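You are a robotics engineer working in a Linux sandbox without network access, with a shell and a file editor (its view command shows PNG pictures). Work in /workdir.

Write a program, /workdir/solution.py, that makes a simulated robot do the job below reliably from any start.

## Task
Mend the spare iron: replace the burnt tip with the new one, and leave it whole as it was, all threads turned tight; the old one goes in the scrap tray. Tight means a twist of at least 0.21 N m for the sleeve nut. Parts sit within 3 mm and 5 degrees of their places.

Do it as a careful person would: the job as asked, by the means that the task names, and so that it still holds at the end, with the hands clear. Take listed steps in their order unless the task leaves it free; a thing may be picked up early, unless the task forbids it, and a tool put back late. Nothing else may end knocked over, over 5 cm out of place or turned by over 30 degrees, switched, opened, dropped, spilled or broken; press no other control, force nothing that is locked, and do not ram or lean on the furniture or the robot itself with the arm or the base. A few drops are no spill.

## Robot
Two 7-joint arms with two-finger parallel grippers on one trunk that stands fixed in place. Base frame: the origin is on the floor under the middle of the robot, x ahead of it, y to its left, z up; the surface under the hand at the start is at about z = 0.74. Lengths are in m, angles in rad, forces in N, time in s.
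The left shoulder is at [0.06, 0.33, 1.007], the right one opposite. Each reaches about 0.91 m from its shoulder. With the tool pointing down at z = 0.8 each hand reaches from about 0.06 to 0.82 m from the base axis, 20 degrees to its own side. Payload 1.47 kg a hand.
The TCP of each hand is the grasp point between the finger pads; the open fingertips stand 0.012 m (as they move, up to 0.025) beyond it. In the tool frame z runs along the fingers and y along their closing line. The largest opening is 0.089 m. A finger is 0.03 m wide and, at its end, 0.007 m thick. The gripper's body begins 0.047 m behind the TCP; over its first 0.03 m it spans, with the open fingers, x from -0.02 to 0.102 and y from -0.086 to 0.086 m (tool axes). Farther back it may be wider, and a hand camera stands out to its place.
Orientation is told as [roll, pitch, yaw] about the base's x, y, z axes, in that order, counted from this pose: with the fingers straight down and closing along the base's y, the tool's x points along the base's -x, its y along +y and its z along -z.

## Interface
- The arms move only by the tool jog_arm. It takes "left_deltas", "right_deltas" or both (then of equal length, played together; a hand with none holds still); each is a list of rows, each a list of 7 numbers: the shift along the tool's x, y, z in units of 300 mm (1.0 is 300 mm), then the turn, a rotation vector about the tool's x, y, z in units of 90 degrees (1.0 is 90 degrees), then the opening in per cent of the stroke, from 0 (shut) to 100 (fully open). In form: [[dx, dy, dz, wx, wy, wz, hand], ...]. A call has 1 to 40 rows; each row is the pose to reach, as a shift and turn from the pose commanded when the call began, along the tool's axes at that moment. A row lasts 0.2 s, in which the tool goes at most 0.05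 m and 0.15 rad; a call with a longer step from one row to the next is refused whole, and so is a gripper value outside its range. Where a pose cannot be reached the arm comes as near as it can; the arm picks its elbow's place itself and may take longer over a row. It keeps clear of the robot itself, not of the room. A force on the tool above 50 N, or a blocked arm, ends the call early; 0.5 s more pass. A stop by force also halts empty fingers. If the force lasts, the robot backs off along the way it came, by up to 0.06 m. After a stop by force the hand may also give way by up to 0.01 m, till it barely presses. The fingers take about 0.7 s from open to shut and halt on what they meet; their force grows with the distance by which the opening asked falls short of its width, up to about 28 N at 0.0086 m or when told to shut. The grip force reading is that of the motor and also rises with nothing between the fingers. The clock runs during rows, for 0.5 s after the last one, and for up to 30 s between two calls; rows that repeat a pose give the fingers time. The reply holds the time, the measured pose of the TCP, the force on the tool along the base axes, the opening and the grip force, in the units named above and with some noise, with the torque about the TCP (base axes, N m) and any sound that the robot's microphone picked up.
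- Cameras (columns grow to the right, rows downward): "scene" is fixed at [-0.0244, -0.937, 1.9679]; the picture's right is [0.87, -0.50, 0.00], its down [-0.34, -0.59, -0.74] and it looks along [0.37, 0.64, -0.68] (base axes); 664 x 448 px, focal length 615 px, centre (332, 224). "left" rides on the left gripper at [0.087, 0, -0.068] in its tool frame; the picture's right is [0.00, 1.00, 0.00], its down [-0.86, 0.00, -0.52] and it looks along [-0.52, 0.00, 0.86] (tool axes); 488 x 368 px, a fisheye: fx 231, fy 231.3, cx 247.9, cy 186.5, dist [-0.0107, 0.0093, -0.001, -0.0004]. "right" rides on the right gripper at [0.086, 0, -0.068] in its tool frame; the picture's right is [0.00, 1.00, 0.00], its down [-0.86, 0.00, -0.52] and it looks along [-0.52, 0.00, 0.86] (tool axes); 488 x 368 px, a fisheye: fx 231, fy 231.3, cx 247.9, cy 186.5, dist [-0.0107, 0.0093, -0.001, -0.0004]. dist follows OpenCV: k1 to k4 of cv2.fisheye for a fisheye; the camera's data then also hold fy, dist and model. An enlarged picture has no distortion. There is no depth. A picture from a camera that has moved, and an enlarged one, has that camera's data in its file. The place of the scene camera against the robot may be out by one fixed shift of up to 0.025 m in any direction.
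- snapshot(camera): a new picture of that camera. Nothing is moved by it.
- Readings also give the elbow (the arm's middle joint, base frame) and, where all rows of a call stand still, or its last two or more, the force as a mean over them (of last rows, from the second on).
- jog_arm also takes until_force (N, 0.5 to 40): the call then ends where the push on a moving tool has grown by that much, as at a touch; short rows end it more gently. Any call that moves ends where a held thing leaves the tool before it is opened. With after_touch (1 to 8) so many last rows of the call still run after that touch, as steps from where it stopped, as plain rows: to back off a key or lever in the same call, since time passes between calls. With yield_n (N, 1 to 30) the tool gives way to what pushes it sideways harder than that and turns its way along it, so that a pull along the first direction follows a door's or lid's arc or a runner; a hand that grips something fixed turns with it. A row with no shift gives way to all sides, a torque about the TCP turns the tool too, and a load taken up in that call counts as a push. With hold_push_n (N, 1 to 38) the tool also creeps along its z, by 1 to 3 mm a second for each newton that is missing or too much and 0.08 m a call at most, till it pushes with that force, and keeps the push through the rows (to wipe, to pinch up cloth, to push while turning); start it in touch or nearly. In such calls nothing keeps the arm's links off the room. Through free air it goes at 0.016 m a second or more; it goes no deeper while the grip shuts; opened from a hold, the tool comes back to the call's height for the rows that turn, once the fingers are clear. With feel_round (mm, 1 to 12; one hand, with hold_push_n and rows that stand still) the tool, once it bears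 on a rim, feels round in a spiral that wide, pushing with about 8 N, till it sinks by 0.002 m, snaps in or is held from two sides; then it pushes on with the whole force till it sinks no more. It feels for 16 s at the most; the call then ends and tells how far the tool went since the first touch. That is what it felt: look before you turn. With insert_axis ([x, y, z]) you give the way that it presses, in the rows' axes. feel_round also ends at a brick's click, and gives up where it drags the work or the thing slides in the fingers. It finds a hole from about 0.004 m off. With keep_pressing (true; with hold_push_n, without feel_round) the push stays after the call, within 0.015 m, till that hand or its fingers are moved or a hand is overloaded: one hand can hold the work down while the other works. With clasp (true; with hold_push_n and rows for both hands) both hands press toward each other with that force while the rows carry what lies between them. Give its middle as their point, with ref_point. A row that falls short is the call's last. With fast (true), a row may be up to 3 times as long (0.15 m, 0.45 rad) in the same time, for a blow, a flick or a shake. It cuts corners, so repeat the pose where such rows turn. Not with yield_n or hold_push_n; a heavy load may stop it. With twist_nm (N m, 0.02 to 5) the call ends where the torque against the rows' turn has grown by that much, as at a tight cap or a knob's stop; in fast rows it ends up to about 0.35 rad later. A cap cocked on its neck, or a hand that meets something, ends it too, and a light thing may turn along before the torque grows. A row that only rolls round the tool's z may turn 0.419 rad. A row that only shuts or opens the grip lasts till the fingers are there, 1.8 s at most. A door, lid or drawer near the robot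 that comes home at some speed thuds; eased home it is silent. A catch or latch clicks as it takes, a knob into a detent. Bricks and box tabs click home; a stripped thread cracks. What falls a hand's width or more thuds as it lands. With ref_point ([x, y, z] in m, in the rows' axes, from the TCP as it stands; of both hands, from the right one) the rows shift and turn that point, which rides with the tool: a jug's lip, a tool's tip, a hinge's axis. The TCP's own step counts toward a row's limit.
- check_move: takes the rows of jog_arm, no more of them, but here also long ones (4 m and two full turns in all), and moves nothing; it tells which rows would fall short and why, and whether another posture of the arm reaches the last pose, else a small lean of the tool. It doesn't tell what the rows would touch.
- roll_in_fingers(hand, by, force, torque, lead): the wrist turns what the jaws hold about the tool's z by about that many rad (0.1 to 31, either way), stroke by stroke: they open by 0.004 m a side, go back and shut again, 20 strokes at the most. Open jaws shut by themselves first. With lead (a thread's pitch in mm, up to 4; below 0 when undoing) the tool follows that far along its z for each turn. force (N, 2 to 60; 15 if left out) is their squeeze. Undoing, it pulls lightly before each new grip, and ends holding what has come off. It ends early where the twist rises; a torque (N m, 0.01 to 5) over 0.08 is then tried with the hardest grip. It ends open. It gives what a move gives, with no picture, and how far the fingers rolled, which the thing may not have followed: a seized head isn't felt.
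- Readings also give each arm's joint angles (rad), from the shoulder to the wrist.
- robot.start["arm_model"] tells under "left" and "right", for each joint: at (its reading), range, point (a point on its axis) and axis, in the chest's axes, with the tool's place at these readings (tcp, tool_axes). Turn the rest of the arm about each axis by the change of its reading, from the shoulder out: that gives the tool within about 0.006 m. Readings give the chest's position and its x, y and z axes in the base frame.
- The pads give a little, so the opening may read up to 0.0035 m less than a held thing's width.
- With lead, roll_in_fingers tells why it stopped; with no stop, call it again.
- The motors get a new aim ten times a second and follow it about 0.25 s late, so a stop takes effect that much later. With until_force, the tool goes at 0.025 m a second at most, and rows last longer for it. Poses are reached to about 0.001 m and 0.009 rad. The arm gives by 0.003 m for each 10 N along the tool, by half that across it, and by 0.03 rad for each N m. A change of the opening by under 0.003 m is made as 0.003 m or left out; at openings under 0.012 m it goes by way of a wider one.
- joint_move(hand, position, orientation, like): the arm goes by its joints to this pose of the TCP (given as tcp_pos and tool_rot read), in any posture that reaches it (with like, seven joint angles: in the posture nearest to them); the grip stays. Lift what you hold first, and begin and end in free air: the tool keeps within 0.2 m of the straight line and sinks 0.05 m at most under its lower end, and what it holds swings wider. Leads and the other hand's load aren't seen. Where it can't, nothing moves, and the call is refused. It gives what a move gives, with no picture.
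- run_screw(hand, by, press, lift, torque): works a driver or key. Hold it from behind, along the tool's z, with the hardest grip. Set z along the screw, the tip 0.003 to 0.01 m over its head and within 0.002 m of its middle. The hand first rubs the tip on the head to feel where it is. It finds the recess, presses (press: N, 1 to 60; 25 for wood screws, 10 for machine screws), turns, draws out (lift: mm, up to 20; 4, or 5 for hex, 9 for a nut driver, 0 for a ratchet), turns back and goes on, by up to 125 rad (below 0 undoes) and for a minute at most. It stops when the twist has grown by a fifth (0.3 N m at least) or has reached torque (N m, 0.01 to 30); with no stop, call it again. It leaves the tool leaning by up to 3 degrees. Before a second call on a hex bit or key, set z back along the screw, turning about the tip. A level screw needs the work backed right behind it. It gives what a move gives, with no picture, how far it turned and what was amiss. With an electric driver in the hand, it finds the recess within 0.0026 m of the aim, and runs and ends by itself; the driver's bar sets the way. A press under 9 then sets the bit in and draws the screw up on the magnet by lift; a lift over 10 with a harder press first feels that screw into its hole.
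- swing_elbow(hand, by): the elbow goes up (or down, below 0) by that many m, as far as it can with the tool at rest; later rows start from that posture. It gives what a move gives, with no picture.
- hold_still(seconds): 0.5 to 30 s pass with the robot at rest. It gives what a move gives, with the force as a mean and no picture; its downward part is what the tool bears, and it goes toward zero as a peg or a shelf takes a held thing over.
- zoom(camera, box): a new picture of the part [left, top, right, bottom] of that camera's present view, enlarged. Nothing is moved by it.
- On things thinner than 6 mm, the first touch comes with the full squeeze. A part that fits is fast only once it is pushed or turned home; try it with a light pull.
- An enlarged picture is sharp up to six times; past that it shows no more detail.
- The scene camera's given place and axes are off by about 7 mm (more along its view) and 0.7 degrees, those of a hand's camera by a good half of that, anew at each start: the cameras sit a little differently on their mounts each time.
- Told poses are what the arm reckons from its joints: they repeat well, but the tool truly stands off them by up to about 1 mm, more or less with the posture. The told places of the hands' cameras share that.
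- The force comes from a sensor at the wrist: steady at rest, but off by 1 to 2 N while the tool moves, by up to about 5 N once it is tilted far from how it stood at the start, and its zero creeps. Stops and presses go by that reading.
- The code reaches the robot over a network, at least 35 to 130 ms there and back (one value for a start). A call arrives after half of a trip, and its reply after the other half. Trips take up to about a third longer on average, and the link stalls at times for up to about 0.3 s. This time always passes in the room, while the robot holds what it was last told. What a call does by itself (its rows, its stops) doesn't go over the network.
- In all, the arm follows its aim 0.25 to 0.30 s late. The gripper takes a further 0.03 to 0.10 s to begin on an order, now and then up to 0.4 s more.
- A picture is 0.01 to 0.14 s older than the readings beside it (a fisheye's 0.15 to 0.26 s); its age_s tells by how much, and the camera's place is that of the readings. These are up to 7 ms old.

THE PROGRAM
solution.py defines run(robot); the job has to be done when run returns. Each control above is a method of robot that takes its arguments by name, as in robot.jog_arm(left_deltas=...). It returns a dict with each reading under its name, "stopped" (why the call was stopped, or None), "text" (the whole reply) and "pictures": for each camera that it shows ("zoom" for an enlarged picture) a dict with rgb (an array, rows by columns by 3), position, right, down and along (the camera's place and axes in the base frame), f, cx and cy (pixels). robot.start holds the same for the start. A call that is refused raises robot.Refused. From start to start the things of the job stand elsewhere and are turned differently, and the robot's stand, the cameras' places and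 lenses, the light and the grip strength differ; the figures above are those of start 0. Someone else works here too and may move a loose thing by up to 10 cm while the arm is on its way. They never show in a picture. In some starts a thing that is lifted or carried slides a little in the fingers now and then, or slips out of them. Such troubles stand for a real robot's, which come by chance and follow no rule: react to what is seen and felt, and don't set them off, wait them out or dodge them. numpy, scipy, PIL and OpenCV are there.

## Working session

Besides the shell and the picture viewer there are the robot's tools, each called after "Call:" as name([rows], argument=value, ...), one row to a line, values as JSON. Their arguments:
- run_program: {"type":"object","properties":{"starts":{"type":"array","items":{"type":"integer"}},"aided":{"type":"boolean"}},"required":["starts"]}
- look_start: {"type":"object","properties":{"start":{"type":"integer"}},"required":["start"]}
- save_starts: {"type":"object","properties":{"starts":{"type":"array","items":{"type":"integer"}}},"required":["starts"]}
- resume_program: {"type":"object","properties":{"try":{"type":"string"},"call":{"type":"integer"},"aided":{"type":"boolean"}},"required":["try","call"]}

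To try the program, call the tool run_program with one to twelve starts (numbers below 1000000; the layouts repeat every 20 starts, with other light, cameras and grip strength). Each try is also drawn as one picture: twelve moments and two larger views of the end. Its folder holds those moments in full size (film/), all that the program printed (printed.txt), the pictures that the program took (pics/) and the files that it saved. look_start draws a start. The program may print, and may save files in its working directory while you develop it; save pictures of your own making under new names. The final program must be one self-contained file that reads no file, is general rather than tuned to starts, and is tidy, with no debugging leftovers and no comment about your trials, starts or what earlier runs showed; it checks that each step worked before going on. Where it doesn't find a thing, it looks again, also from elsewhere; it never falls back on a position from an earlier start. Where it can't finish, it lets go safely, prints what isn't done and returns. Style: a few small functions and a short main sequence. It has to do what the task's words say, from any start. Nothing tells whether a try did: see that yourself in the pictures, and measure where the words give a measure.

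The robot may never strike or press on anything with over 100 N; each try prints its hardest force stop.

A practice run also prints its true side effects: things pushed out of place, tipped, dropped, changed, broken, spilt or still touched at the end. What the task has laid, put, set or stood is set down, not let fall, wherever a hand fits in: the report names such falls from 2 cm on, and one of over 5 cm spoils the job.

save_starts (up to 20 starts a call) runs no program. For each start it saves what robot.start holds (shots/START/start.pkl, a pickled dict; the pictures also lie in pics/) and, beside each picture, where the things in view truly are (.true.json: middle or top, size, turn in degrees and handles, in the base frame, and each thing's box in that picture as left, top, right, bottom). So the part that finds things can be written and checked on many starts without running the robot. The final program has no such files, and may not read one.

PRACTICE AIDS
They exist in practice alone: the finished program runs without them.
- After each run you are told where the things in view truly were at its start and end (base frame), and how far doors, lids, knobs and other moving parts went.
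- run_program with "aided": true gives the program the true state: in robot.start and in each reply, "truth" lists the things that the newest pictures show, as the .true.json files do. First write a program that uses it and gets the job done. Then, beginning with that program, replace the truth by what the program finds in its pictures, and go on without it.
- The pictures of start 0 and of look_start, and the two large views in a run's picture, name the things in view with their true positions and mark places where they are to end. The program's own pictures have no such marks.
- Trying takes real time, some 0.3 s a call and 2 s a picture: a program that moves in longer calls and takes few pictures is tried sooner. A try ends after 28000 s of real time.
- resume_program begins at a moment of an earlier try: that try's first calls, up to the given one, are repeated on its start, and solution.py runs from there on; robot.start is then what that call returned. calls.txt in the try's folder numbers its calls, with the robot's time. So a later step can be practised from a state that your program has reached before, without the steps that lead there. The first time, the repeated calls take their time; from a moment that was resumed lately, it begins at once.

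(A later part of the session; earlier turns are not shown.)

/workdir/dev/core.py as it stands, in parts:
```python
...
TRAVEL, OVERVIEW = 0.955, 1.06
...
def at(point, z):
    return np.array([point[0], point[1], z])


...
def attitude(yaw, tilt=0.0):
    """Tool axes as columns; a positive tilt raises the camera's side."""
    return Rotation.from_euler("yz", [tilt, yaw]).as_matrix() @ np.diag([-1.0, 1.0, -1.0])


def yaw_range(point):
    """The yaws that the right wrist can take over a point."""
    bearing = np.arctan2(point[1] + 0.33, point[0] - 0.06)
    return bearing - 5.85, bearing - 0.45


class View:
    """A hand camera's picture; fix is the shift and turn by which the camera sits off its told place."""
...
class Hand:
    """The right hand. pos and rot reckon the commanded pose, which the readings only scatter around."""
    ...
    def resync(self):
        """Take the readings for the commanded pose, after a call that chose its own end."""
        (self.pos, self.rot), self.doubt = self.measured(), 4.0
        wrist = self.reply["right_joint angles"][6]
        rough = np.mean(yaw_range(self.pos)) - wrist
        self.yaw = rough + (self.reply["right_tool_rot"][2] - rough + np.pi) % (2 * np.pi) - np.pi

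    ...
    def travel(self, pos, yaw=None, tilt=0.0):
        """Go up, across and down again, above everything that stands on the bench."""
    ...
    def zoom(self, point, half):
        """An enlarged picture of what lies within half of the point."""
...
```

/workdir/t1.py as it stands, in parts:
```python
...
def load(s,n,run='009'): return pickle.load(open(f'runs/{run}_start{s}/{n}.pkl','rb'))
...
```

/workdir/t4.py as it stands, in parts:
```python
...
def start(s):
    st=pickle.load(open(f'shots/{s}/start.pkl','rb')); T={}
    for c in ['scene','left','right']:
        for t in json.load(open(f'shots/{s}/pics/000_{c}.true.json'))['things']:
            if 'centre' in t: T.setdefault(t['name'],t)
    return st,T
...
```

Call:
run_program(starts=[1,2,3,4,5,6,7,8,9,10,11,15], aided=true)

```text
start 1: the program ran to its end; ended at 473 s after 242 calls; force stops 0; side effects: none; picture: runs/012_start1/film.png
truly, at the start (base frame, m): new tip middle [0.466, -0.124, 0.783], turned -57.0 degrees; tip sleeve middle [0.455, 0.04, 0.851], turned -90.0 degrees; sleeve nut middle [0.455, 0.04, 0.829], turned -90.0 degrees; burnt tip middle [0.455, 0.04, 0.861], turned -90.0 degrees; scrap tray top [0.42, 0.178, 0.744], turned -90.0 degrees; power supply switch middle [0.528, -0.229, 0.782], turned to -12.0 degrees (shut -12.0, open 12.0); black plug middle [0.468, -0.259, 0.746], turned -90.0 degrees; tip stand middle [0.499, -0.102, 0.751], turned 33.0 degrees; power supply middle [0.6, -0.278, 0.792], turned -90.0 degrees; black test lead middle [0.367, -0.29, 0.743]; black plug middle [0.474, -0.321, 0.746], turned -90.0 degrees; scrap tray middle [0.42, 0.178, 0.753], turned -90.0 degrees; red plug middle [0.475, -0.382, 0.746], turned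 -90.0 degrees; red test lead middle [0.367, -0.412, 0.743]; leaflet middle [0.696, 0.025, 0.873], turned -90.0 degrees; red plug middle [0.467, -0.444, 0.746], turned -90.0 degrees
truly, at the end (base frame, m): new tip middle [0.455, 0.04, 0.861], turned -34.0 degrees; tip sleeve middle [0.455, 0.04, 0.85], turned -64.0 degrees; sleeve nut middle [0.455, 0.04, 0.829], turned 17.0 degrees; burnt tip middle [0.425, 0.173, 0.749], turned -60.0 degrees; scrap tray top [0.42, 0.177, 0.744], turned -91.0 degrees; leaflet middle [0.696, 0.025, 0.873], turned -90.0 degrees; scrap tray middle [0.42, 0.177, 0.753], turned -91.0 degrees; tip stand middle [0.499, -0.102, 0.751], turned 33.0 degrees; power supply switch middle [0.528, -0.229, 0.782], turned to -12.0 degrees (shut -12.0, open 12.0); black plug middle [0.468, -0.259, 0.746], turned -90.0 degrees; power supply middle [0.6, -0.278, 0.792], turned -90.0 degrees
truly, parts that move: power supply switch turns from -12 (shut) to 12 (open) degrees: -12 at the start, -12 to -12 on the way, -12 at the end
score 0.50670904

start 2: the program ran to its end; ended at 439 s after 229 calls; force stops 0; side effects: none; picture: runs/012_start2/film.png
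truly, at the start (base frame, m): new tip middle [0.378, -0.156, 0.783], turned -108.0 degrees; tip sleeve middle [0.405, -0.01, 0.851], turned -90.0 degrees; sleeve nut middle [0.405, -0.01, 0.829], turned -90.0 degrees; burnt tip middle [0.405, -0.01, 0.861], turned -90.0 degrees; scrap tray top [0.296, -0.035, 0.744], turned 169.0 degrees; power supply switch middle [0.478, -0.279, 0.782], turned to -12.0 degrees (shut -12.0, open 12.0); power supply middle [0.55, -0.328, 0.792], turned -90.0 degrees; black plug middle [0.418, -0.309, 0.746], turned -90.0 degrees; tip stand middle [0.416, -0.169, 0.751], turned -18.0 degrees; black test lead middle [0.317, -0.34, 0.743]; black plug middle [0.424, -0.371, 0.746], turned -90.0 degrees; scrap tray middle [0.296, -0.035, 0.753], turned 169.0 degrees; red plug middle [0.425, -0.432, 0.746], turned -90.0 degrees; leaflet middle [0.658, -0.031, 0.873], turned -89.0 degrees; red test lead middle [0.317, -0.462, 0.743]; red plug middle [0.417, -0.494, 0.746], turned -90.0 degrees
truly, at the end (base frame, m): new tip middle [0.405, -0.01, 0.861], turned -89.0 degrees; tip sleeve middle [0.405, -0.01, 0.85], turned -58.0 degrees; sleeve nut middle [0.405, -0.01, 0.829], turned 28.0 degrees; burnt tip middle [0.292, -0.032, 0.75], turned 58.0 degrees; scrap tray top [0.296, -0.035, 0.744], turned 169.0 degrees; scrap tray middle [0.296, -0.035, 0.753], turned 169.0 degrees; leaflet middle [0.658, -0.031, 0.873], turned -89.0 degrees; tip stand middle [0.416, -0.169, 0.751], turned -18.0 degrees; power supply switch middle [0.478, -0.279, 0.782], turned to -12.0 degrees (shut -12.0, open 12.0); black plug middle [0.418, -0.309, 0.746], turned -90.0 degrees; power supply middle [0.55, -0.328, 0.792], turned -90.0 degrees
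truly, parts that move: power supply switch turns from -12 (shut) to 12 (open) degrees: -12 at the start, -12 to -12 on the way, -12 at the end
score 0.53566426

start 3: the program ran to its end; ended at 478 s after 241 calls; force stops 0; side effects: none; picture: runs/012_start3/film.png
truly, at the start (base frame, m): new tip middle [0.488, -0.146, 0.783], turned -88.0 degrees; tip sleeve middle [0.455, -0.06, 0.851], turned -90.0 degrees; sleeve nut middle [0.455, -0.06, 0.829], turned -90.0 degrees; burnt tip middle [0.455, -0.06, 0.861], turned -90.0 degrees; scrap tray top [0.42, 0.078, 0.744], turned -90.0 degrees; power supply switch middle [0.528, -0.329, 0.782], turned to -12.0 degrees (shut -12.0, open 12.0); tip stand middle [0.528, -0.145, 0.751], turned 2.0 degrees; black plug middle [0.468, -0.359, 0.746], turned -90.0 degrees; black test lead middle [0.367, -0.39, 0.743]; power supply middle [0.6, -0.378, 0.792], turned -90.0 degrees; black plug middle [0.474, -0.421, 0.746], turned -90.0 degrees; scrap tray middle [0.42, 0.078, 0.753], turned -90.0 degrees; leaflet middle [0.714, -0.084, 0.873], turned -90.0 degrees; red plug middle [0.475, -0.482, 0.746], turned -90.0 degrees; red test lead middle [0.367, -0.512, 0.743]; red plug middle [0.467, -0.544, 0.746], turned -90.0 degrees
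truly, at the end (base frame, m): new tip middle [0.455, -0.06, 0.861], turned 163.0 degrees; tip sleeve middle [0.455, -0.059, 0.85], turned -78.0 degrees; sleeve nut middle [0.455, -0.06, 0.829], turned -84.0 degrees; burnt tip middle [0.424, 0.075, 0.75], turned -129.0 degrees; scrap tray top [0.42, 0.078, 0.744], turned -90.0 degrees; tip stand middle [0.528, -0.145, 0.751], turned 2.0 degrees; scrap tray middle [0.42, 0.078, 0.753], turned -90.0 degrees; leaflet middle [0.714, -0.084, 0.873], turned -90.0 degrees; power supply switch middle [0.528, -0.329, 0.782], turned to -12.0 degrees (shut -12.0, open 12.0); black plug middle [0.468, -0.359, 0.746], turned -90.0 degrees; power supply middle [0.6, -0.378, 0.792], turned -90.0 degrees
truly, parts that move: power supply switch turns from -12 (shut) to 12 (open) degrees: -12 at the start, -12 to -12 on the way, -12 at the end
score 0.53849494

start 4: the program ran to its end; ended at 438 s after 234 calls; force stops 0; side effects: none; picture: runs/012_start4/film.png
truly, at the start (base frame, m): new tip middle [0.3, 0.02, 0.783], turned -75.0 degrees; tip sleeve middle [0.455, 0.09, 0.851], turned -90.0 degrees; sleeve nut middle [0.455, 0.09, 0.829], turned -90.0 degrees; burnt tip middle [0.455, 0.09, 0.861], turned -90.0 degrees; scrap tray top [0.545, 0.049, 0.744], turned -108.0 degrees; power supply switch middle [0.528, -0.18, 0.782], turned to -12.0 degrees (shut -12.0, open 12.0); tip stand middle [0.339, 0.031, 0.751], turned 15.0 degrees; black plug middle [0.468, -0.209, 0.746], turned -90.0 degrees; black test lead middle [0.366, -0.24, 0.743]; scrap tray middle [0.545, 0.049, 0.753], turned -108.0 degrees; power supply middle [0.6, -0.228, 0.792], turned -90.0 degrees; black plug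 middle [0.474, -0.271, 0.746], turned -90.0 degrees; red plug middle [0.475, -0.332, 0.746], turned -90.0 degrees; leaflet middle [0.745, 0.073, 0.873], turned -87.0 degrees; red test lead middle [0.367, -0.362, 0.743]
truly, at the end (base frame, m): new tip middle [0.455, 0.09, 0.861], turned 134.0 degrees; tip sleeve middle [0.455, 0.09, 0.85], turned -65.0 degrees; sleeve nut middle [0.455, 0.09, 0.829], turned 24.0 degrees; burnt tip middle [0.548, 0.046, 0.75], turned -138.0 degrees; scrap tray top [0.545, 0.049, 0.744], turned -108.0 degrees; scrap tray middle [0.545, 0.049, 0.753], turned -108.0 degrees; tip stand middle [0.338, 0.032, 0.751], turned 15.0 degrees; leaflet middle [0.745, 0.073, 0.873], turned -87.0 degrees; power supply switch middle [0.528, -0.18, 0.782], turned to -12.0 degrees (shut -12.0, open 12.0); black plug middle [0.468, -0.209, 0.746], turned -90.0 degrees; power supply middle [0.6, -0.228, 0.792], turned -90.0 degrees
truly, parts that move: power supply switch turns from -12 (shut) to 12 (open) degrees: -12 at the start, -12 to -12 on the way, -12 at the end
score 0.6124716

start 5: the program ran to its end; ended at 307 s after 176 calls; force stops 0; side effects: none; picture: runs/012_start5/film.png
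truly, at the start (base frame, m): new tip middle [0.503, -0.061, 0.783], turned -63.0 degrees; tip sleeve middle [0.455, 0.04, 0.851], turned -90.0 degrees; sleeve nut middle [0.455, 0.04, 0.829], turned -90.0 degrees; burnt tip middle [0.455, 0.04, 0.861], turned -90.0 degrees; scrap tray top [0.359, 0.029, 0.744], turned -173.0 degrees; power supply switch middle [0.528, -0.229, 0.782], turned to -12.0 degrees (shut -12.0, open 12.0); black plug middle [0.468, -0.259, 0.746], turned -90.0 degrees; power supply middle [0.6, -0.278, 0.792], turned -90.0 degrees; black test lead middle [0.367, -0.29, 0.743]; black plug middle [0.474, -0.321, 0.746], turned -90.0 degrees; tip stand middle [0.538, -0.043, 0.751], turned 27.0 degrees; red plug middle [0.475, -0.382, 0.746], turned -90.0 degrees; scrap tray middle [0.359, 0.029, 0.753], turned -173.0 degrees; red test lead middle [0.367, -0.412, 0.743]; red plug middle [0.467, -0.444, 0.746], turned -90.0 degrees; test box middle [0.605, -0.475, 0.801], turned -90.0 degrees
truly, at the end (base frame, m): new tip middle [0.455, 0.041, 0.861], turned 153.0 degrees; tip sleeve middle [0.455, 0.041, 0.851], turned -69.0 degrees; sleeve nut middle [0.491, 0.195, 0.748], turned 157.0 degrees; burnt tip middle [0.355, 0.027, 0.75], turned 114.0 degrees; scrap tray top [0.359, 0.029, 0.744], turned -173.0 degrees; leaflet middle [0.747, 0.05, 0.873], turned -91.0 degrees; tip stand middle [0.539, -0.042, 0.751], turned 27.0 degrees; scrap tray middle [0.359, 0.029, 0.753], turned -173.0 degrees; light switch rocker middle [0.883, 0.1, 1.243], turned to 7.0 degrees (shut -7.0, open 7.0)
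truly, parts that move: power supply switch turns from -12 (shut) to 12 (open) degrees: -12 at the start, -12 to -12 on the way, -12 at the end; light switch rocker turns from -7 (shut) to 7 (open) degrees: 7 at the start, 7 to 7 on the way, 7 at the end
Not done: the sleeve nut slipped out of the fingers

start 6: the program ran to its end; ended at 449 s after 230 calls; force stops 0; side effects: none; picture: runs/012_start6/film.png
truly, at the start (base frame, m): new tip middle [0.409, -0.232, 0.783], turned -67.0 degrees; tip sleeve middle [0.405, -0.06, 0.851], turned -90.0 degrees; sleeve nut middle [0.405, -0.06, 0.829], turned -90.0 degrees; burnt tip middle [0.405, -0.06, 0.861], turned -90.0 degrees; scrap tray top [0.37, 0.078, 0.744], turned -90.0 degrees; scrap tray middle [0.37, 0.078, 0.753], turned -90.0 degrees; tip stand middle [0.445, -0.216, 0.751], turned 23.0 degrees; light switch rocker middle [0.834, 0.0, 1.243], turned to 7.0 degrees (shut -7.0, open 7.0); power supply switch middle [0.478, -0.33, 0.782], turned to -12.0 degrees (shut -12.0, open 12.0); leaflet middle [0.689, -0.054, 0.873], turned -86.0 degrees; black plug middle [0.418, -0.359, 0.746], turned -90.0 degrees; black test lead middle [0.316, -0.39, 0.743]; power supply middle [0.55, -0.378, 0.792], turned -90.0 degrees
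truly, at the end (base frame, m): new tip middle [0.405, -0.06, 0.861], turned -43.0 degrees; tip sleeve middle [0.405, -0.06, 0.85], turned -66.0 degrees; sleeve nut middle [0.405, -0.06, 0.829], turned 14.0 degrees; burnt tip middle [0.362, 0.078, 0.75], turned 117.0 degrees; scrap tray top [0.37, 0.078, 0.744], turned -90.0 degrees; scrap tray middle [0.37, 0.078, 0.753], turned -90.0 degrees; tip stand middle [0.445, -0.216, 0.751], turned 23.0 degrees; leaflet middle [0.689, -0.054, 0.873], turned -86.0 degrees; power supply switch middle [0.478, -0.33, 0.782], turned to -12.0 degrees (shut -12.0, open 12.0); black plug middle [0.418, -0.359, 0.746], turned -90.0 degrees; power supply middle [0.55, -0.378, 0.792], turned -90.0 degrees
truly, parts that move: light switch rocker turns from -7 (shut) to 7 (open) degrees: 7 at the start, 7 to 7 on the way, 7 at the end; power supply switch turns from -12 (shut) to 12 (open) degrees: -12 at the start, -12 to -12 on the way, -12 at the end
score 0.54415655

start 7: the program ran to its end; ended at 246 s after 145 calls; force stops 0; side effects: none; picture: runs/012_start7/film.png
truly, at the start (base frame, m): new tip middle [0.322, -0.149, 0.783], turned -53.0 degrees; tip sleeve middle [0.455, -0.06, 0.851], turned -90.0 degrees; sleeve nut middle [0.455, -0.06, 0.829], turned -90.0 degrees; burnt tip middle [0.455, -0.06, 0.861], turned -90.0 degrees; scrap tray top [0.42, 0.078, 0.744], turned -90.0 degrees; tip stand middle [0.354, -0.125, 0.751], turned 37.0 degrees; scrap tray middle [0.42, 0.078, 0.753], turned -90.0 degrees; power supply switch middle [0.528, -0.329, 0.782], turned to -12.0 degrees (shut -12.0, open 12.0); black test lead middle [0.367, -0.39, 0.743]; black plug middle [0.468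, -0.359, 0.746], turned -90.0 degrees
truly, at the end (base frame, m): new tip middle [0.262, -0.16, 0.746], turned 96.0 degrees; tip sleeve middle [0.374, -0.231, 0.76], turned 89.0 degrees; sleeve nut middle [0.454, -0.189, 0.747], turned -64.0 degrees; burnt tip middle [0.421, 0.076, 0.75], turned -128.0 degrees; scrap tray top [0.42, 0.078, 0.744], turned -90.0 degrees; tip stand middle [0.354, -0.125, 0.751], turned 37.0 degrees; power supply switch middle [0.528, -0.329, 0.782], turned to -12.0 degrees (shut -12.0, open 12.0); scrap tray middle [0.42, 0.078, 0.753], turned -90.0 degrees; black test lead middle [0.367, -0.39, 0.743]; black plug middle [0.468, -0.359, 0.746], turned -90.0 degrees; leaflet middle [0.676, -0.067, 0.873], turned -81.0 degrees; black plug middle [0.474, -0.421, 0.746], turned -90.0 degrees
truly, parts that move: power supply switch turns from -12 (shut) to 12 (open) degrees: -12 at the start, -12 to -12 on the way, -12 at the end
Not done: the new tip slipped out of the fingers

start 8: the program ran to its end; ended at 466 s after 236 calls; force stops 0; side effects: none; picture: runs/012_start8/film.png
truly, at the start (base frame, m): new tip middle [0.398, -0.126, 0.783], turned -108.0 degrees; tip sleeve middle [0.455, -0.06, 0.851], turned -90.0 degrees; sleeve nut middle [0.455, -0.06, 0.829], turned -90.0 degrees; burnt tip middle [0.455, -0.06, 0.861], turned -90.0 degrees; scrap tray top [0.42, 0.078, 0.744], turned -90.0 degrees; tip stand middle [0.436, -0.139, 0.751], turned -18.0 degrees; power supply switch middle [0.528, -0.329, 0.782], turned to -12.0 degrees (shut -12.0, open 12.0); scrap tray middle [0.42, 0.078, 0.753], turned -90.0 degrees; black test lead middle [0.367, -0.39, 0.743]; black plug middle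 [0.468, -0.359, 0.746], turned -90.0 degrees
truly, at the end (base frame, m): new tip middle [0.455, -0.059, 0.861], turned -157.0 degrees; tip sleeve middle [0.455, -0.06, 0.85], turned -74.0 degrees; sleeve nut middle [0.455, -0.06, 0.829], turned -114.0 degrees; burnt tip middle [0.423, 0.074, 0.75], turned -128.0 degrees; scrap tray top [0.42, 0.078, 0.744], turned -90.0 degrees; tip stand middle [0.436, -0.139, 0.751], turned -18.0 degrees; leaflet middle [0.701, -0.064, 0.873], turned -89.0 degrees; scrap tray middle [0.42, 0.078, 0.753], turned -90.0 degrees; power supply switch middle [0.528, -0.329, 0.782], turned to -12.0 degrees (shut -12.0, open 12.0); black plug middle [0.468, -0.359, 0.746], turned -90.0 degrees; power supply middle [0.6, -0.378, 0.792], turned -90.0 degrees
truly, parts that move: power supply switch turns from -12 (shut) to 12 (open) degrees: -12 at the start, -12 to -12 on the way, -12 at the end
score 0.57614106

start 9: the program ran to its end; ended at 456 s after 247 calls; force stops 0; side effects: none; picture: runs/012_start9/film.png
truly, at the start (base frame, m): new tip middle [0.301, -0.115, 0.783], turned -122.0 degrees; tip sleeve middle [0.405, 0.04, 0.851], turned -90.0 degrees; sleeve nut middle [0.405, 0.04, 0.829], turned -90.0 degrees; burnt tip middle [0.405, 0.04, 0.861], turned -90.0 degrees; scrap tray top [0.37, 0.178, 0.744], turned -90.0 degrees; tip stand middle [0.335, -0.136, 0.751], turned -32.0 degrees; power supply switch middle [0.478, -0.229, 0.782], turned to -12.0 degrees (shut -12.0, open 12.0); scrap tray middle [0.37, 0.178, 0.753], turned -90.0 degrees; leaflet middle [0.595, 0.033, 0.873], turned -90.0 degrees; black plug middle [0.418, -0.259, 0.746], turned -90.0 degrees; power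 supply middle [0.55, -0.278, 0.792], turned -90.0 degrees; black test lead middle [0.317, -0.29, 0.743]; black plug middle [0.424, -0.321, 0.746], turned -90.0 degrees
truly, at the end (base frame, m): new tip middle [0.405, 0.04, 0.861], turned 42.0 degrees; tip sleeve middle [0.405, 0.04, 0.85], turned -69.0 degrees; sleeve nut middle [0.405, 0.04, 0.829], turned -87.0 degrees; burnt tip middle [0.375, 0.174, 0.75], turned -130.0 degrees; scrap tray top [0.37, 0.178, 0.744], turned -90.0 degrees; leaflet middle [0.595, 0.033, 0.873], turned -90.0 degrees; scrap tray middle [0.37, 0.178, 0.753], turned -90.0 degrees; tip stand middle [0.335, -0.136, 0.751], turned -32.0 degrees; power supply switch middle [0.478, -0.229, 0.782], turned to -12.0 degrees (shut -12.0, open 12.0); black plug middle [0.418, -0.259, 0.746], turned -90.0 degrees; power supply middle [0.55, -0.278, 0.792], turned -90.0 degrees
truly, parts that move: power supply switch turns from -12 (shut) to 12 (open) degrees: -12 at the start, -12 to -12 on the way, -12 at the end
score 0.5816567

start 10: the program ran to its end; ended at 440 s after 231 calls; force stops 0; side effects: none; picture: runs/012_start10/film.png
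truly, at the start (base frame, m): new tip middle [0.415, -0.126, 0.783], turned -112.0 degrees; tip sleeve middle [0.505, -0.01, 0.851], turned -90.0 degrees; sleeve nut middle [0.505, -0.01, 0.829], turned -90.0 degrees; burnt tip middle [0.505, -0.01, 0.861], turned -90.0 degrees; scrap tray top [0.47, 0.128, 0.744], turned -90.0 degrees; tip stand middle [0.452, -0.141, 0.751], turned -22.0 degrees; power supply switch middle [0.578, -0.279, 0.782], turned to -12.0 degrees (shut -12.0, open 12.0); black plug middle [0.518, -0.309, 0.746], turned -90.0 degrees; black test lead middle [0.417, -0.34, 0.743]; black plug middle [0.524, -0.371, 0.746], turned -90.0 degrees; power supply middle [0.65, -0.328, 0.792], turned -90.0 degrees; red plug middle [0.525, -0.432, 0.746], turned -90.0 degrees; red test lead middle [0.417, -0.462, 0.743]; scrap tray middle [0.47, 0.128, 0.753], turned -90.0 degrees; leaflet middle [0.736, -0.007, 0.873], turned -94.0 degrees; red plug middle [0.517, -0.494, 0.746], turned -90.0 degrees
truly, at the end (base frame, m): new tip middle [0.505, -0.01, 0.861], turned -36.0 degrees; tip sleeve middle [0.505, -0.01, 0.85], turned -77.0 degrees; sleeve nut middle [0.505, -0.01, 0.829], turned 29.0 degrees; burnt tip middle [0.474, 0.123, 0.75], turned -130.0 degrees; scrap tray top [0.47, 0.128, 0.744], turned -90.0 degrees; leaflet middle [0.736, -0.007, 0.873], turned -94.0 degrees; scrap tray middle [0.47, 0.128, 0.753], turned -90.0 degrees; tip stand middle [0.452, -0.141, 0.751], turned -22.0 degrees; power supply switch middle [0.578, -0.279, 0.782], turned to -12.0 degrees (shut -12.0, open 12.0); black plug middle [0.518, -0.309, 0.746], turned -90.0 degrees; power supply middle [0.65, -0.328, 0.792], turned -90.0 degrees
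truly, parts that move: power supply switch turns from -12 (shut) to 12 (open) degrees: -12 at the start, -12 to -12 on the way, -12 at the end
score 0.55978465

start 11: the program ran to its end; ended at 427 s after 231 calls; force stops 0; side effects: none; picture: runs/012_start11/film.png
truly, at the start (base frame, m): new tip middle [0.549, -0.198, 0.783], turned -60.0 degrees; tip sleeve middle [0.505, -0.06, 0.851], turned -90.0 degrees; sleeve nut middle [0.505, -0.06, 0.829], turned -90.0 degrees; burnt tip middle [0.505, -0.06, 0.861], turned -90.0 degrees; scrap tray top [0.424, -0.075, 0.744], turned -167.0 degrees; black test lead middle [0.417, -0.39, 0.743]; power supply switch middle [0.578, -0.329, 0.782], turned to -12.0 degrees (shut -12.0, open 12.0); black plug middle [0.518, -0.359, 0.746], turned -90.0 degrees; scrap tray middle [0.424, -0.075, 0.753], turned -167.0 degrees; black plug middle [0.524, -0.421, 0.746], turned -90.0 degrees; tip stand middle [0.583, -0.178, 0.751], turned 30.0 degrees; red test lead middle [0.417, -0.512, 0.743]; power supply middle [0.65, -0.378, 0.792], turned -90.0 degrees; red plug middle [0.525, -0.482, 0.746], turned -90.0 degrees
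truly, at the end (base frame, m): new tip middle [0.505, -0.06, 0.861], turned -42.0 degrees; tip sleeve middle [0.505, -0.06, 0.85], turned -79.0 degrees; sleeve nut middle [0.505, -0.06, 0.829], turned 27.0 degrees; burnt tip middle [0.42, -0.073, 0.75], turned 99.0 degrees; scrap tray top [0.424, -0.075, 0.744], turned -167.0 degrees; scrap tray middle [0.424, -0.075, 0.753], turned -167.0 degrees; tip stand middle [0.583, -0.178, 0.751], turned 30.0 degrees; leaflet middle [0.8, -0.047, 0.873], turned -91.0 degrees; power supply switch middle [0.578, -0.329, 0.782], turned to -12.0 degrees (shut -12.0, open 12.0); black plug middle [0.518, -0.359, 0.746], turned -90.0 degrees; power supply middle [0.65, -0.378, 0.792], turned -90.0 degrees
truly, parts that move: power supply switch turns from -12 (shut) to 12 (open) degrees: -12 at the start, -12 to -12 on the way, -12 at the end
score 0.5551827

start 15: the program ran to its end; ended at 461 s after 235 calls; force stops 0; side effects: none; picture: runs/012_start15/film.png
truly, at the start (base frame, m): new tip middle [0.548, -0.153, 0.783], turned -12.0 degrees; tip sleeve middle [0.506, 0.067, 0.851], turned -45.0 degrees; sleeve nut middle [0.506, 0.067, 0.829], turned -45.0 degrees; burnt tip middle [0.506, 0.067, 0.861], turned -45.0 degrees; scrap tray top [0.383, 0.14, 0.744], turned -45.0 degrees; tip stand middle [0.556, -0.114, 0.751], turned 78.0 degrees; scrap tray middle [0.383, 0.14, 0.753], turned -45.0 degrees; black test lead middle [0.677, -0.229, 0.743]; black plug middle [0.726, -0.135, 0.746], turned -45.0 degrees; leaflet middle [0.648, 0.198, 0.873], turned -52.0 degrees
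truly, at the end (base frame, m): new tip middle [0.506, 0.068, 0.861], turned 139.0 degrees; tip sleeve middle [0.506, 0.067, 0.85], turned -28.0 degrees; sleeve nut middle [0.506, 0.067, 0.829], turned 76.0 degrees; burnt tip middle [0.384, 0.134, 0.749], turned -166.0 degrees; scrap tray top [0.383, 0.14, 0.744], turned -45.0 degrees; leaflet middle [0.648, 0.198, 0.873], turned -52.0 degrees; scrap tray middle [0.383, 0.14, 0.753], turned -45.0 degrees; tip stand middle [0.556, -0.114, 0.751], turned 78.0 degrees; door lever middle [0.503, 0.731, 1.021], turned to -0.0 degrees (shut 0.0, open 40.0); power supply switch middle [0.748, -0.072, 0.782], turned to -12.0 degrees (shut -12.0, open 12.0); black plug middle [0.726, -0.135, 0.746], turned -45.0 degrees; power supply middle [0.833, -0.055, 0.792], turned -45.0 degrees
truly, parts that move: door lever turns from 0 (shut) to 40 (open) degrees: -0 at the start, -0 to -0 on the way, -0 at the end; power supply switch turns from -12 (shut) to 12 (open) degrees: -12 at the start, -12 to -12 on the way, -12 at the end
score 0.53558767
```

```bash
cd /workdir; for s in 5 7; do echo == $s; tail -22 runs/012_start$s/log.txt | cut -c1-260; done; for s in 1 2 3 4 5 6 7 8 9 10 11 15; do echo -n "$s: "; grep -c HELD runs/012_start$s/log.txt | tr '\n' ' '; grep -c 'feel_round' runs/012_start$s/log.txt| tr '\n' ' '; grep -c 'TRUE tip stand\|TRUE scrap' runs/012_start$s/log.txt | tr '\n' ' '; grep -c '>> search' runs/012_start$s/log.txt| tr '\n' ' ';  grep 'rolled' runs/012_start$s/log.txt | sed 's/.*rolled: \(\S*\).*/\1/' | tr '\n' ' '; echo; done
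```

```text
== 5
 #163 jog_ t288 n2 g32  p 0.4544 0.0404 0.8675 r 0.0 -0.002 0.304 F -0.35 0.1 0.58 T 0.01 w 0.0284 0.1 q7 -2.403 
      TRUE tip sleeve [0.455, 0.041, 0.851] tilt 0 yaw -69.0
 #164 jog_ t290 n11 g32 {'until_force': 6.0} p 0.454 0.0412 0.9177 r 0.0 -0.002 0.304 F 0.1 0.5 0.3 T -0.01 w 0.0284 0.0 q7 -2.449 
>> pick sleeve nut
<< best_yaw (-2.445,0.7983) 
 #165 jog_ t292 n1 g56  p 0.4543 0.0406 0.9544 r -0.002 0.002 0.306 F -0.3 0.2 0.6 T 0.01 w 0.0496 0.0 q7 -2.478 
 #166 jog_ t294 n7 g56  p 0.4544 0.0409 0.9555 r -0.005 0.002 -2.445 F -0.5 0.3 0.2 T 0.0 w 0.0496 0.1 q7 0.15 
 #167 jog_ t295 n6 g56  p 0.516 0.1449 0.9545 r 0.002 -0.002 -2.449 F 0.34 0.4 0.42 T 0.01 w 0.0496 0.0 q7 0.248 
 #168 jog_ t298 n8 g56  p 0.5157 0.145 0.7945 r 0.002 -0.002 -2.449 F -0.04 0.24 0.27 T 0.01 w 0.0496 0.0 q7 0.29 
 #169 zoom {'camera': 'right', 'box': [166, 149, 321, 304]} 
<< find ([0.5166, 0.1466, 0.74],0.6993) 
 #170 jog_ t299 n1 g56  p 0.5159 0.1466 0.7945 r 0.002 -0.002 -2.438 F -0.1 0.2 0.6 T 0.01 w 0.0496 0.1 q7 0.281 
>> grasp sleeve nut [0.5166, 0.1466, 0.74]
 #171 jog_ t300 n6 g56 {'until_force': 4.0} p 0.5156 0.1469 0.7674 r 0.002 -0.002 -2.438 F -0.4 0.4 0.5 T 0.0 w 0.0496 0.0 q7 0.304 
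 #172 jog_ t302 n2 g0  p 0.5161 0.1465 0.7676 r 0.002 -0.002 -2.443 F -0.01 0.03 0.62 T 0.01 w 0.0296 27.9 q7 0.307 
 #173 jog_ t304 n6 g0 {'until_force': 12.0} p 0.5162 0.1464 0.7874 r 0.002 -0.002 -2.443 F -0.2 0.3 -0.5 T 0.0 w 0.0296 28.1 q7 0.3 
>> fit 0.8274
 #174 jog_ t306 n5 g0  p 0.5162 0.1466 0.939 r -0.002 -0.002 -2.444 F -0.3 0.5 0.5 T 0.01 w 0.0 22.8 q7 0.25 | stopped in row 5 (right hand): the held thing left the tool; the commanded pose is now the measured one
      TRUE sleeve nut [0.491, 0.195, 0.748] tilt 180 yaw 157.0
!! fit the sleeve nut slipped out of the fingers
 #175 jog_ t307 n4 g0  p 0.5151 0.1458 1.0461 r 0.0 0.0 -2.444 F 0.2 0.4 0.5 T 0.01 w 0.0 22.2 q7 0.171 
 #176 snapshot {'camera': 'right'} 
== 7
      TRUE burnt tip [0.421, 0.076, 0.75] tilt 90 yaw -128.0
 #133 jog_ t228 n11 g28 {'until_force': 6.0} p 0.4194 0.0765 0.8271 r -0.002 0.0 2.482 F 0.0 0.0 0.0 T 0.0 w 0.0252 0.1 q7 1.662 
>> pick new tip
<< best_yaw (-3.046,0.9472) 
 #134 jog_ t229 n4 g34  p 0.419 0.0765 0.955 r 0.002 0.0 2.482 F 0.2 -0.2 0.0 T 0.0 w 0.0312 0.0 q7 1.593 
 #135 jog_ t231 n9 g34  p 0.3197 -0.1491 0.9553 r 0.0 -0.002 -3.046 F -0.34 -0.64 0.05 T 0.01 w 0.0312 0.1 q7 0.405 
 #136 jog_ t233 n6 g34  p 0.3206 -0.1499 0.8544 r 0.0 -0.002 -3.046 F 0.21 0.22 -0.24 T 0.0 w 0.0312 0.0 q7 0.412 
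 #137 zoom {'camera': 'right', 'box': [182, 123, 302, 243]} 
<< find ([0.3205, -0.1497, 0.752],0.6294) 
 #138 jog_ t234 n1 g34  p 0.3198 -0.1493 0.8544 r 0.0 -0.002 -3.046 F 0.0 -0.1 0.1 T 0.0 w 0.0312 0.1 q7 0.415 
>> grasp new tip [0.3205, -0.1497, 0.752]
 #139 jog_ t237 n13 g34 {'until_force': 4.0} p 0.32 -0.1495 0.7932 r 0.0 -0.004 -3.046 F -0.1 0.0 0.0 T 0.01 w 0.0312 0.1 q7 0.447 
 #140 jog_ t239 n2 g0  p 0.3199 -0.1495 0.7932 r 0.0 -0.004 -3.046 F -0.22 0.12 0.31 T 0.0 w 0.0108 28.7 q7 0.447 
      HELD new tip [0.0022, -0.0003, 0.0102] tilt 0 yaw -53.0
 #141 jog_ t241 n6 g0 {'until_force': 12.0} p 0.3202 -0.149 0.8133 r 0.002 -0.004 -3.046 F 0.4 -0.3 -0.4 T 0.01 w 0.0108 28.1 q7 0.431 
>> fit 0.83
 #142 jog_ t242 n4 g0  p 0.32 -0.1502 0.9548 r 0.002 -0.004 -3.046 F 0.1 -0.2 -0.4 T 0.0 w 0.0108 27.8 q7 0.4 
 #143 jog_ t244 n8 g0  p 0.3201 -0.1491 0.9548 r 0.002 0.0 0.061 F 0.1 -0.2 -0.2 T 0.01 w 0.0 22.4 q7 -2.433 | stopped in row 8 (right hand): the held thing left the tool; the commanded pose is now the measured one heard: thud
      TRUE new tip [0.262, -0.16, 0.746] tilt 90 yaw 96.0
!! fit the new tip slipped out of the fingers
 #144 jog_ t245 n3 g0  p 0.3201 -0.149 1.0598 r 0.004 -0.002 0.061 F 0.2 0.1 0.3 T 0.0 w 0.0 22.2 q7 -2.438 
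 #145 snapshot {'camera': 'right'} 
1: 7 1 2 1 0.175 0.017 
2: 5 2 2 1 0.175 0.017 
3: 5 2 2 2 0.157 0.017 
4: 5 3 2 1 0.471 0.0 
5: 6 1 2 1 
6: 5 2 2 1 0.175 0.017 
7: 6 0 2 1 
8: 6 2 2 1 0.454 0.017 
9: 7 2 2 1 0.017 0.017 
10: 5 1 2 1 0.297 0.017 
11: 11 1 2 1 0.768 0.017 
15: 5 2 2 1 0.017 0.017 
```

```bash
cd /workdir; for s in 5 7 11 1; do echo == $s; grep -B1 HELD runs/012_start$s/log.txt | grep -v '^--' | sed 's/ p .*//' | paste - - | cut -c1-150 | tail -8; done; echo; awk '/>> pick/{f=1} f' runs/012_start3/log.txt | grep -v '^ #' | cut -c1-100 | head -24 | grep -v '0\.[012][0-9]*) $'; grep 'TRUE' runs/012_start3/log.txt | cut -c1-70 | grep 'sleeve\|new'|head -20; sed -n 14,30p runs/012_start5/log.txt | cut -c1-10 | head -0; for s in 1 2 3 4 6 8 9 10 11 15; do grep -c twist_nm runs/012_start$s/log.txt; done | tr '\n' ' '
```

```text
== 5
 #33 jog_ t42 n2 g0 	      HELD sleeve nut [0.001, 0.0003, 0.0204] tilt 0 yaw -90.0
 #103 jog_ t160 n2 g0 	      HELD tip sleeve [-0.0015, 0.0002, 0.0169] tilt 1 yaw -86.0
 #119 jog_ t193 n2 g0 	      HELD burnt tip [0.003, 0.0002, 0.0112] tilt 0 yaw -85.0
 #120 jog_ t197 n18 g0 {'until_force': 12.0}	      HELD burnt tip [0.0025, -0.0004, 0.0106] tilt 3 yaw -88.0
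 #122 jog_ t201 n9 g0 	      HELD burnt tip [0.0023, -0.0002, 0.0112] tilt 57 yaw -72.0
 #140 jog_ t232 n2 g0 	      HELD new tip [0.0007, -0.0004, 0.0096] tilt 0 yaw -64.0
== 7
 #33 jog_ t45 n2 g0 	      HELD sleeve nut [-0.0001, -0.0004, 0.0203] tilt 0 yaw -90.0
 #103 jog_ t166 n2 g0 	      HELD tip sleeve [-0.0011, -0.0001, 0.0168] tilt 0 yaw -88.0
 #104 jog_ t171 n18 g0 {'until_force': 12.0}	      HELD tip sleeve [-0.0013, -0.0003, 0.0254] tilt 0 yaw -83.0
 #119 jog_ t199 n2 g0 	      HELD burnt tip [0.004, -0.0001, 0.0134] tilt 0 yaw -86.0
 #122 jog_ t207 n9 g0 	      HELD burnt tip [0.0037, 0.0, 0.0126] tilt 60 yaw -72.0
 #140 jog_ t239 n2 g0 	      HELD new tip [0.0022, -0.0003, 0.0102] tilt 0 yaw -53.0
== 11
 #103 jog_ t164 n2 g0 	      HELD tip sleeve [-0.0012, -0.0006, 0.0168] tilt 1 yaw -84.0
 #120 jog_ t199 n2 g0 	      HELD burnt tip [0.0037, 0.0006, 0.0128] tilt 0 yaw -87.0
 #123 jog_ t206 n9 g0 	      HELD burnt tip [0.0026, 0.0011, 0.0131] tilt 60 yaw -73.0
 #124 jog_ t208 n7 g0 	      HELD burnt tip [0.003, -0.0011, 0.0134] tilt 60 yaw 75.0
 #140 jog_ t235 n2 g0 	      HELD new tip [-0.0031, -0.0013, 0.0097] tilt 0 yaw -59.0
 #157 jog_ t267 n2 g0 	      HELD tip sleeve [0.0013, -0.0, 0.0168] tilt 0 yaw 35.0
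 #173 jog_ t298 n2 g0 	      HELD sleeve nut [0.0003, 0.0011, 0.0199] tilt 0 yaw -86.0
 #177 jog_ t306 n6 g0 	      HELD sleeve nut [0.0003, -0.0008, 0.0206] tilt 0 yaw 69.0
== 1
 #33 jog_ t44 n2 g0 	      HELD sleeve nut [0.0002, 0.0002, 0.0205] tilt 0 yaw -90.0
 #103 jog_ t166 n2 g0 	      HELD tip sleeve [0.0001, -0.0005, 0.0162] tilt 0 yaw -78.0
 #119 jog_ t199 n2 g0 	      HELD burnt tip [0.0035, -0.0002, 0.0115] tilt 0 yaw -79.0
 #122 jog_ t207 n9 g0 	      HELD burnt tip [0.0033, 0.0003, 0.012] tilt 61 yaw -64.0
 #135 jog_ t233 n14 g0 {'until_force': 4.0}	      HELD burnt tip [0.0044, -0.0003, 0.0113] tilt 64 yaw 88.0
 #153 jog_ t265 n2 g0 	      HELD new tip [0.0006, 0.0, 0.01] tilt 0 yaw -56.0
 #197 jog_ t373 n11 g29 {'twist_nm': 0.12}	      HELD sleeve nut [0.0011, -0.0, 0.0185] tilt 0 yaw -95.0

>> pick new tip
<< best_yaw (-4.243,1.273) 
<< find ([0.4886, -0.1449, 0.752],0.5492) 
>> grasp new tip [0.4886, -0.1449, 0.752]
      HELD new tip [0.0013, 0.0001, 0.0105] tilt 0 yaw -90.0
>> fit 0.83
      TRUE new tip [0.455, -0.06, 0.861] tilt 0 yaw 163.0
>> pick sleeve
<< find ([0.4073, -0.1902, 0.74],0.5868) 
>> grasp sleeve [0.4073, -0.1902, 0.74]
>> fit 0.83
      TRUE tip sleeve [0.455, -0.06, 0.851] tilt 1 yaw -75.0
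>> pick sleeve nut
<< best_yaw (-5.222,2.053) 
      TRUE sleeve nut [0.304, -0.156, 0.748] tilt 0 yaw 119.0
      TRUE sleeve nut [0.302, -0.158, 0.748] tilt 0 yaw 118.0
>> search sleeve nut
      TRUE sleeve nut [0.293, -0.164, 0.747] tilt 0 yaw 118.0
      TRUE new tip [0.488, -0.146, 0.783] tilt 0 yaw -88.0
      TRUE tip sleeve [0.455, -0.06, 0.851] tilt 0 yaw -90.0
      TRUE sleeve nut [0.455, -0.06, 0.829] tilt 0 yaw -90.0
      TRUE sleeve nut [0.455, -0.06, 0.831] tilt 0 yaw -36.0
      TRUE sleeve nut [0.455, -0.06, 0.833] tilt 0 yaw 119.0
      TRUE sleeve nut [0.455, -0.06, 0.835] tilt 0 yaw 173.0
      TRUE sleeve nut [0.362, -0.111, 0.747] tilt 0 yaw 124.0
      TRUE tip sleeve [0.405, -0.191, 0.76] tilt 0 yaw -88.0
      TRUE new tip [0.455, -0.06, 0.861] tilt 0 yaw 163.0
      TRUE tip sleeve [0.455, -0.06, 0.851] tilt 1 yaw -75.0
      TRUE sleeve nut [0.304, -0.156, 0.748] tilt 0 yaw 119.0
      TRUE sleeve nut [0.302, -0.158, 0.748] tilt 0 yaw 118.0
      TRUE sleeve nut [0.293, -0.164, 0.747] tilt 0 yaw 118.0
      TRUE sleeve nut [0.455, -0.06, 0.835] tilt 0 yaw -39.0
      TRUE sleeve nut [0.455, -0.06, 0.833] tilt 0 yaw -85.0
      TRUE sleeve nut [0.455, -0.06, 0.831] tilt 0 yaw 126.0
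      TRUE sleeve nut [0.455, -0.06, 0.829] tilt 0 yaw 83.0
9 9 9 9 9 9 9 9 9 9 
```

```bash
cd /workdir; cat > t6.py <<'E'
import sys,pickle,glob; sys.path.insert(0,'dev')
from core import *
ims=[]
for f in ['012_start5/p176','012_start7/p145','012_start5/p169']:
    p=pickle.load(open(f'runs/{f}.pkl','rb')); im=p['rgb'][::-1,::-1]
    ims.append(cv2.resize(im[60:330,90:400] if im.shape[0]<400 else im,(620,540),interpolation=cv2.INTER_CUBIC))
cv2.imwrite('v.png',np.hstack(ims)[...,::-1])
st=pickle.load(open('shots/0/start.pkl','rb')); m=st['arm_model']['right']
print({k:(v if k!='joints' else 0) for k,v in m.items()} if isinstance(m,dict) else m)
for j in m['joints']: print(j)
E
python t6.py; grep -A9 '>> pull_off burnt' runs/012_start7/log.txt | cut -c1-150; sed -n 115,116p runs/012_start7/calls.txt; ls runs/012_start7/ | grep -v pkl;  ls runs/012_start7/pics | head -4
```

```text
{'at': [0.60458, -0.11816, -0.08988, 1.92196, -0.011, 1.33779, -2.6241], 'range': [[-3.05433, 3.05433], [-2.02458, 2.05949], [-3.05433, 3.05433], [-0.05236, 3.15905], [-3.05433, 3.05433], [-1.65806, 3.10669], [-3.05433, 3.05433]], 'point': [[0.06, -0.33, 0.0], [0.06, -0.33, 0.0], [0.0316, -0.3496, 0.291], [0.077, -0.324, 0.2971], [0.3825, -0.151, 0.2933], [0.3825, -0.151, 0.2933], [0.4485, -0.1134, 0.1963]], 'axis': [[0.0, 0.0, 1.0], [-0.5684, 0.8228, 0.0], [-0.097, -0.067, 0.993], [-0.4927, 0.8702, 0.0106], [0.8454, 0.4815, -0.2313], [-0.4949, 0.8689, -0.0002], [-0.0003, -0.0004, -1.0]], 'slides': [False, False, False, False, False, False, False], 'tcp': [0.4485, -0.1134, 0.0465], 'tool_axes': [[-1.0, -0.0003, 0.0003], [-0.0003, 1.0, -0.0004], [-0.0003, -0.0004, -1.0]]}
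>> pull_off burnt tip 1.05
 #115 jog_ t190 n3 g34  p 0.3746 -0.2315 0.9544 r -0.005 0.0 2.937 F 0.2 -0.2 -0.1 T 0.0 w 0.0317 0.1 q7 0.307 
 #116 jog_ t193 n12 g34  p 0.4439 -0.0679 0.9548 r -0.002 1.051 -2.557 F 0.15 0.24 0.69 T 0.01 w 0.0317 0.1 q7 -0.07 
 #117 jog_ t194 n3 g34  p 0.4438 -0.0685 0.9326 r -0.004 1.049 -2.55 F 0.19 0.23 0.21 T -0.01 w 0.0317 0.0 q7 -0.005 
>> grasp burnt tip [0.4539, -0.0607, 0.83]
 #118 jog_ t198 n14 g34 {'until_force': 4.0} p 0.4438 -0.0678 0.8643 r -0.005 1.047 -2.55 F 0.2 0.1 0.1 T -0.02 w 0.0317 0.1 q7 0.124 
 #119 jog_ t199 n2 g0  p 0.4438 -0.0677 0.8642 r -0.004 1.047 -2.55 F 0.1 0.2 0.25 T -0.01 w 0.0108 28.0 q7 0.124 
      HELD burnt tip [0.004, -0.0001, 0.0134] tilt 0 yaw -86.0
 #120 jog_ t203 n18 g0 {'until_force': 12.0} p 0.4439 -0.0682 0.9338 r -0.004 1.047 -2.548 F 0.2 0.1 -0.2 T -0.02 w 0.0108 27.4 q7 -0.009 
>> scrap
115 190.0 s jog_arm
116 193.0 s jog_arm
calls.txt
film
film.png
log.txt
pics
printed.txt
solution.py
000_left.json
000_left.png
000_right.json
000_right.pngTraceback (most recent call last):
  File "/workdir/t6.py", line 10, in <module>
    for j in m['joints']: print(j)
             ~^^^^^^^^^^
KeyError: 'joints'
```

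View /workdir/v.png

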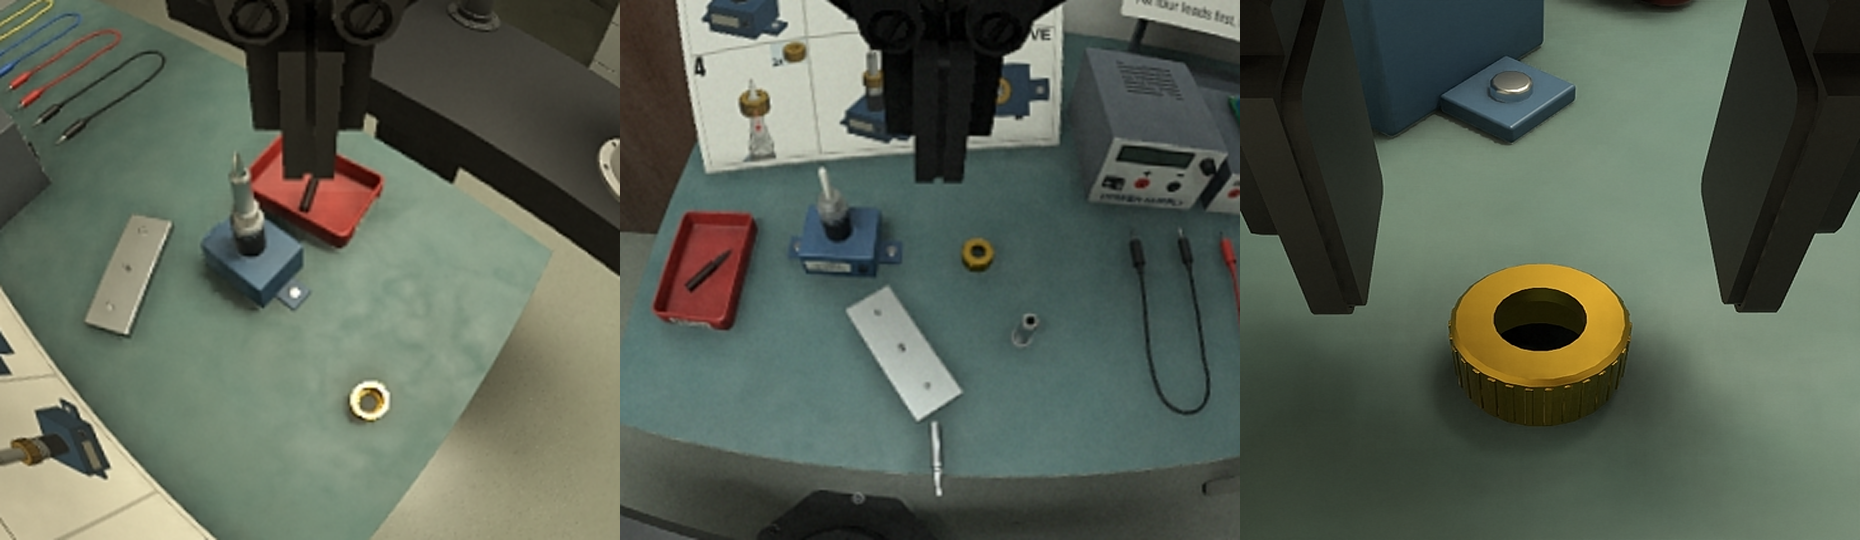

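```bash
cd /workdir; cat dev/core.py > solution.py; cat >> solution.py <<'E'

def run(robot):
    import pickle
    f=open('log.txt','w',buffering=1)
    hand=Hand.__new__(Hand); hand.robot=robot; hand.reply=robot.hold_still(seconds=0.5); hand.resync(); hand.tilt=0; hand.opening=0.05; hand.held=None
    hand.fix=np.zeros(6); pic=robot.snapshot(camera='right')['pictures']['right']; hand.lens=pic
    hand.mount=(pic['position']-hand.pos)@hand.rot; hand.mount_axes=View(pic,hand.fix).told@hand.rot
    nut=np.array([0.491,0.195,0.748])
    hand.travel(at(nut,0.80),-2.4); pickle.dump(hand.zoom(nut,0.045).picture,open('a.pkl','wb'))
    hand.travel(at(nut,1.06),0); pickle.dump(hand.zoom(nut,0.1).picture,open('b.pkl','wb'))
    first=[0]
    for p in [(0.32,-0.18),(0.42,-0.2),(0.32,-0.05),(0.42,-0.08),(0.52,-0.12),(0.33,0.1),(0.5,0.15)]:
        mid=np.mean(yaw_range(p)); hand.travel(at(p,TRAVEL),mid); out=''
        for tilt in (1.02,-0.52):
            for d in np.arange(-2.5,2.6,0.5):
                rows=[]
                for z,t in ((TRAVEL,0),(TRAVEL,tilt),(0.767,tilt)):
                    rows.append([*map(float,(at(p,z)-hand.pos)@hand.rot/0.3),*map(float,Rotation.from_matrix(hand.rot.T@attitude(mid+d,t)).as_rotvec()/(np.pi/2)),50])
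                r=robot.check_move(right_deltas=rows); t=r['text']
                if first[0]==0 or ('short' in t and first[0]<3): print({k:v for k,v in r.items()},file=f); first[0]+=1
                out+='x' if 'short' in t else '.'
            out+='  '
        print(p,out,file=f)
E
```

```text
(no output)
```

Call:
resume_program(try="012_start5", call=175)

```text
start 5: the program ran to its end; ended at 343 s after 171 calls; force stops 0; side effects: none; picture: runs/013_start5/film.png
truly, at the start (base frame, m): new tip middle [0.503, -0.061, 0.783], turned -63.0 degrees; tip sleeve middle [0.455, 0.04, 0.851], turned -90.0 degrees; sleeve nut middle [0.455, 0.04, 0.829], turned -90.0 degrees; burnt tip middle [0.455, 0.04, 0.861], turned -90.0 degrees; scrap tray top [0.359, 0.029, 0.744], turned -173.0 degrees; power supply switch middle [0.528, -0.229, 0.782], turned to -12.0 degrees (shut -12.0, open 12.0); black plug middle [0.468, -0.259, 0.746], turned -90.0 degrees; power supply middle [0.6, -0.278, 0.792], turned -90.0 degrees; black test lead middle [0.367, -0.29, 0.743]; black plug middle [0.474, -0.321, 0.746], turned -90.0 degrees; tip stand middle [0.538, -0.043, 0.751], turned 27.0 degrees; red plug middle [0.475, -0.382, 0.746], turned -90.0 degrees; scrap tray middle [0.359, 0.029, 0.753], turned -173.0 degrees; red test lead middle [0.367, -0.412, 0.743]; red plug middle [0.467, -0.444, 0.746], turned -90.0 degrees; test box middle [0.605, -0.475, 0.801], turned -90.0 degrees
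truly, at the end (base frame, m): new tip middle [0.455, 0.041, 0.861], turned 153.0 degrees; tip sleeve middle [0.455, 0.041, 0.851], turned -69.0 degrees; sleeve nut middle [0.491, 0.195, 0.748], turned 157.0 degrees; burnt tip middle [0.355, 0.027, 0.75], turned 114.0 degrees; scrap tray top [0.359, 0.029, 0.744], turned -173.0 degrees; scrap tray middle [0.359, 0.029, 0.753], turned -173.0 degrees; tip stand middle [0.539, -0.042, 0.751], turned 27.0 degrees; leaflet middle [0.747, 0.05, 0.873], turned -91.0 degrees; power supply switch middle [0.528, -0.229, 0.782], turned to -12.0 degrees (shut -12.0, open 12.0)
truly, parts that move: power supply switch turns from -12 (shut) to 12 (open) degrees: -12 at the start, -12 to -12 on the way, -12 at the end; light switch rocker turns from -7 (shut) to 7 (open) degrees: 7 at the start, 7 to 7 on the way, 7 at the end
```

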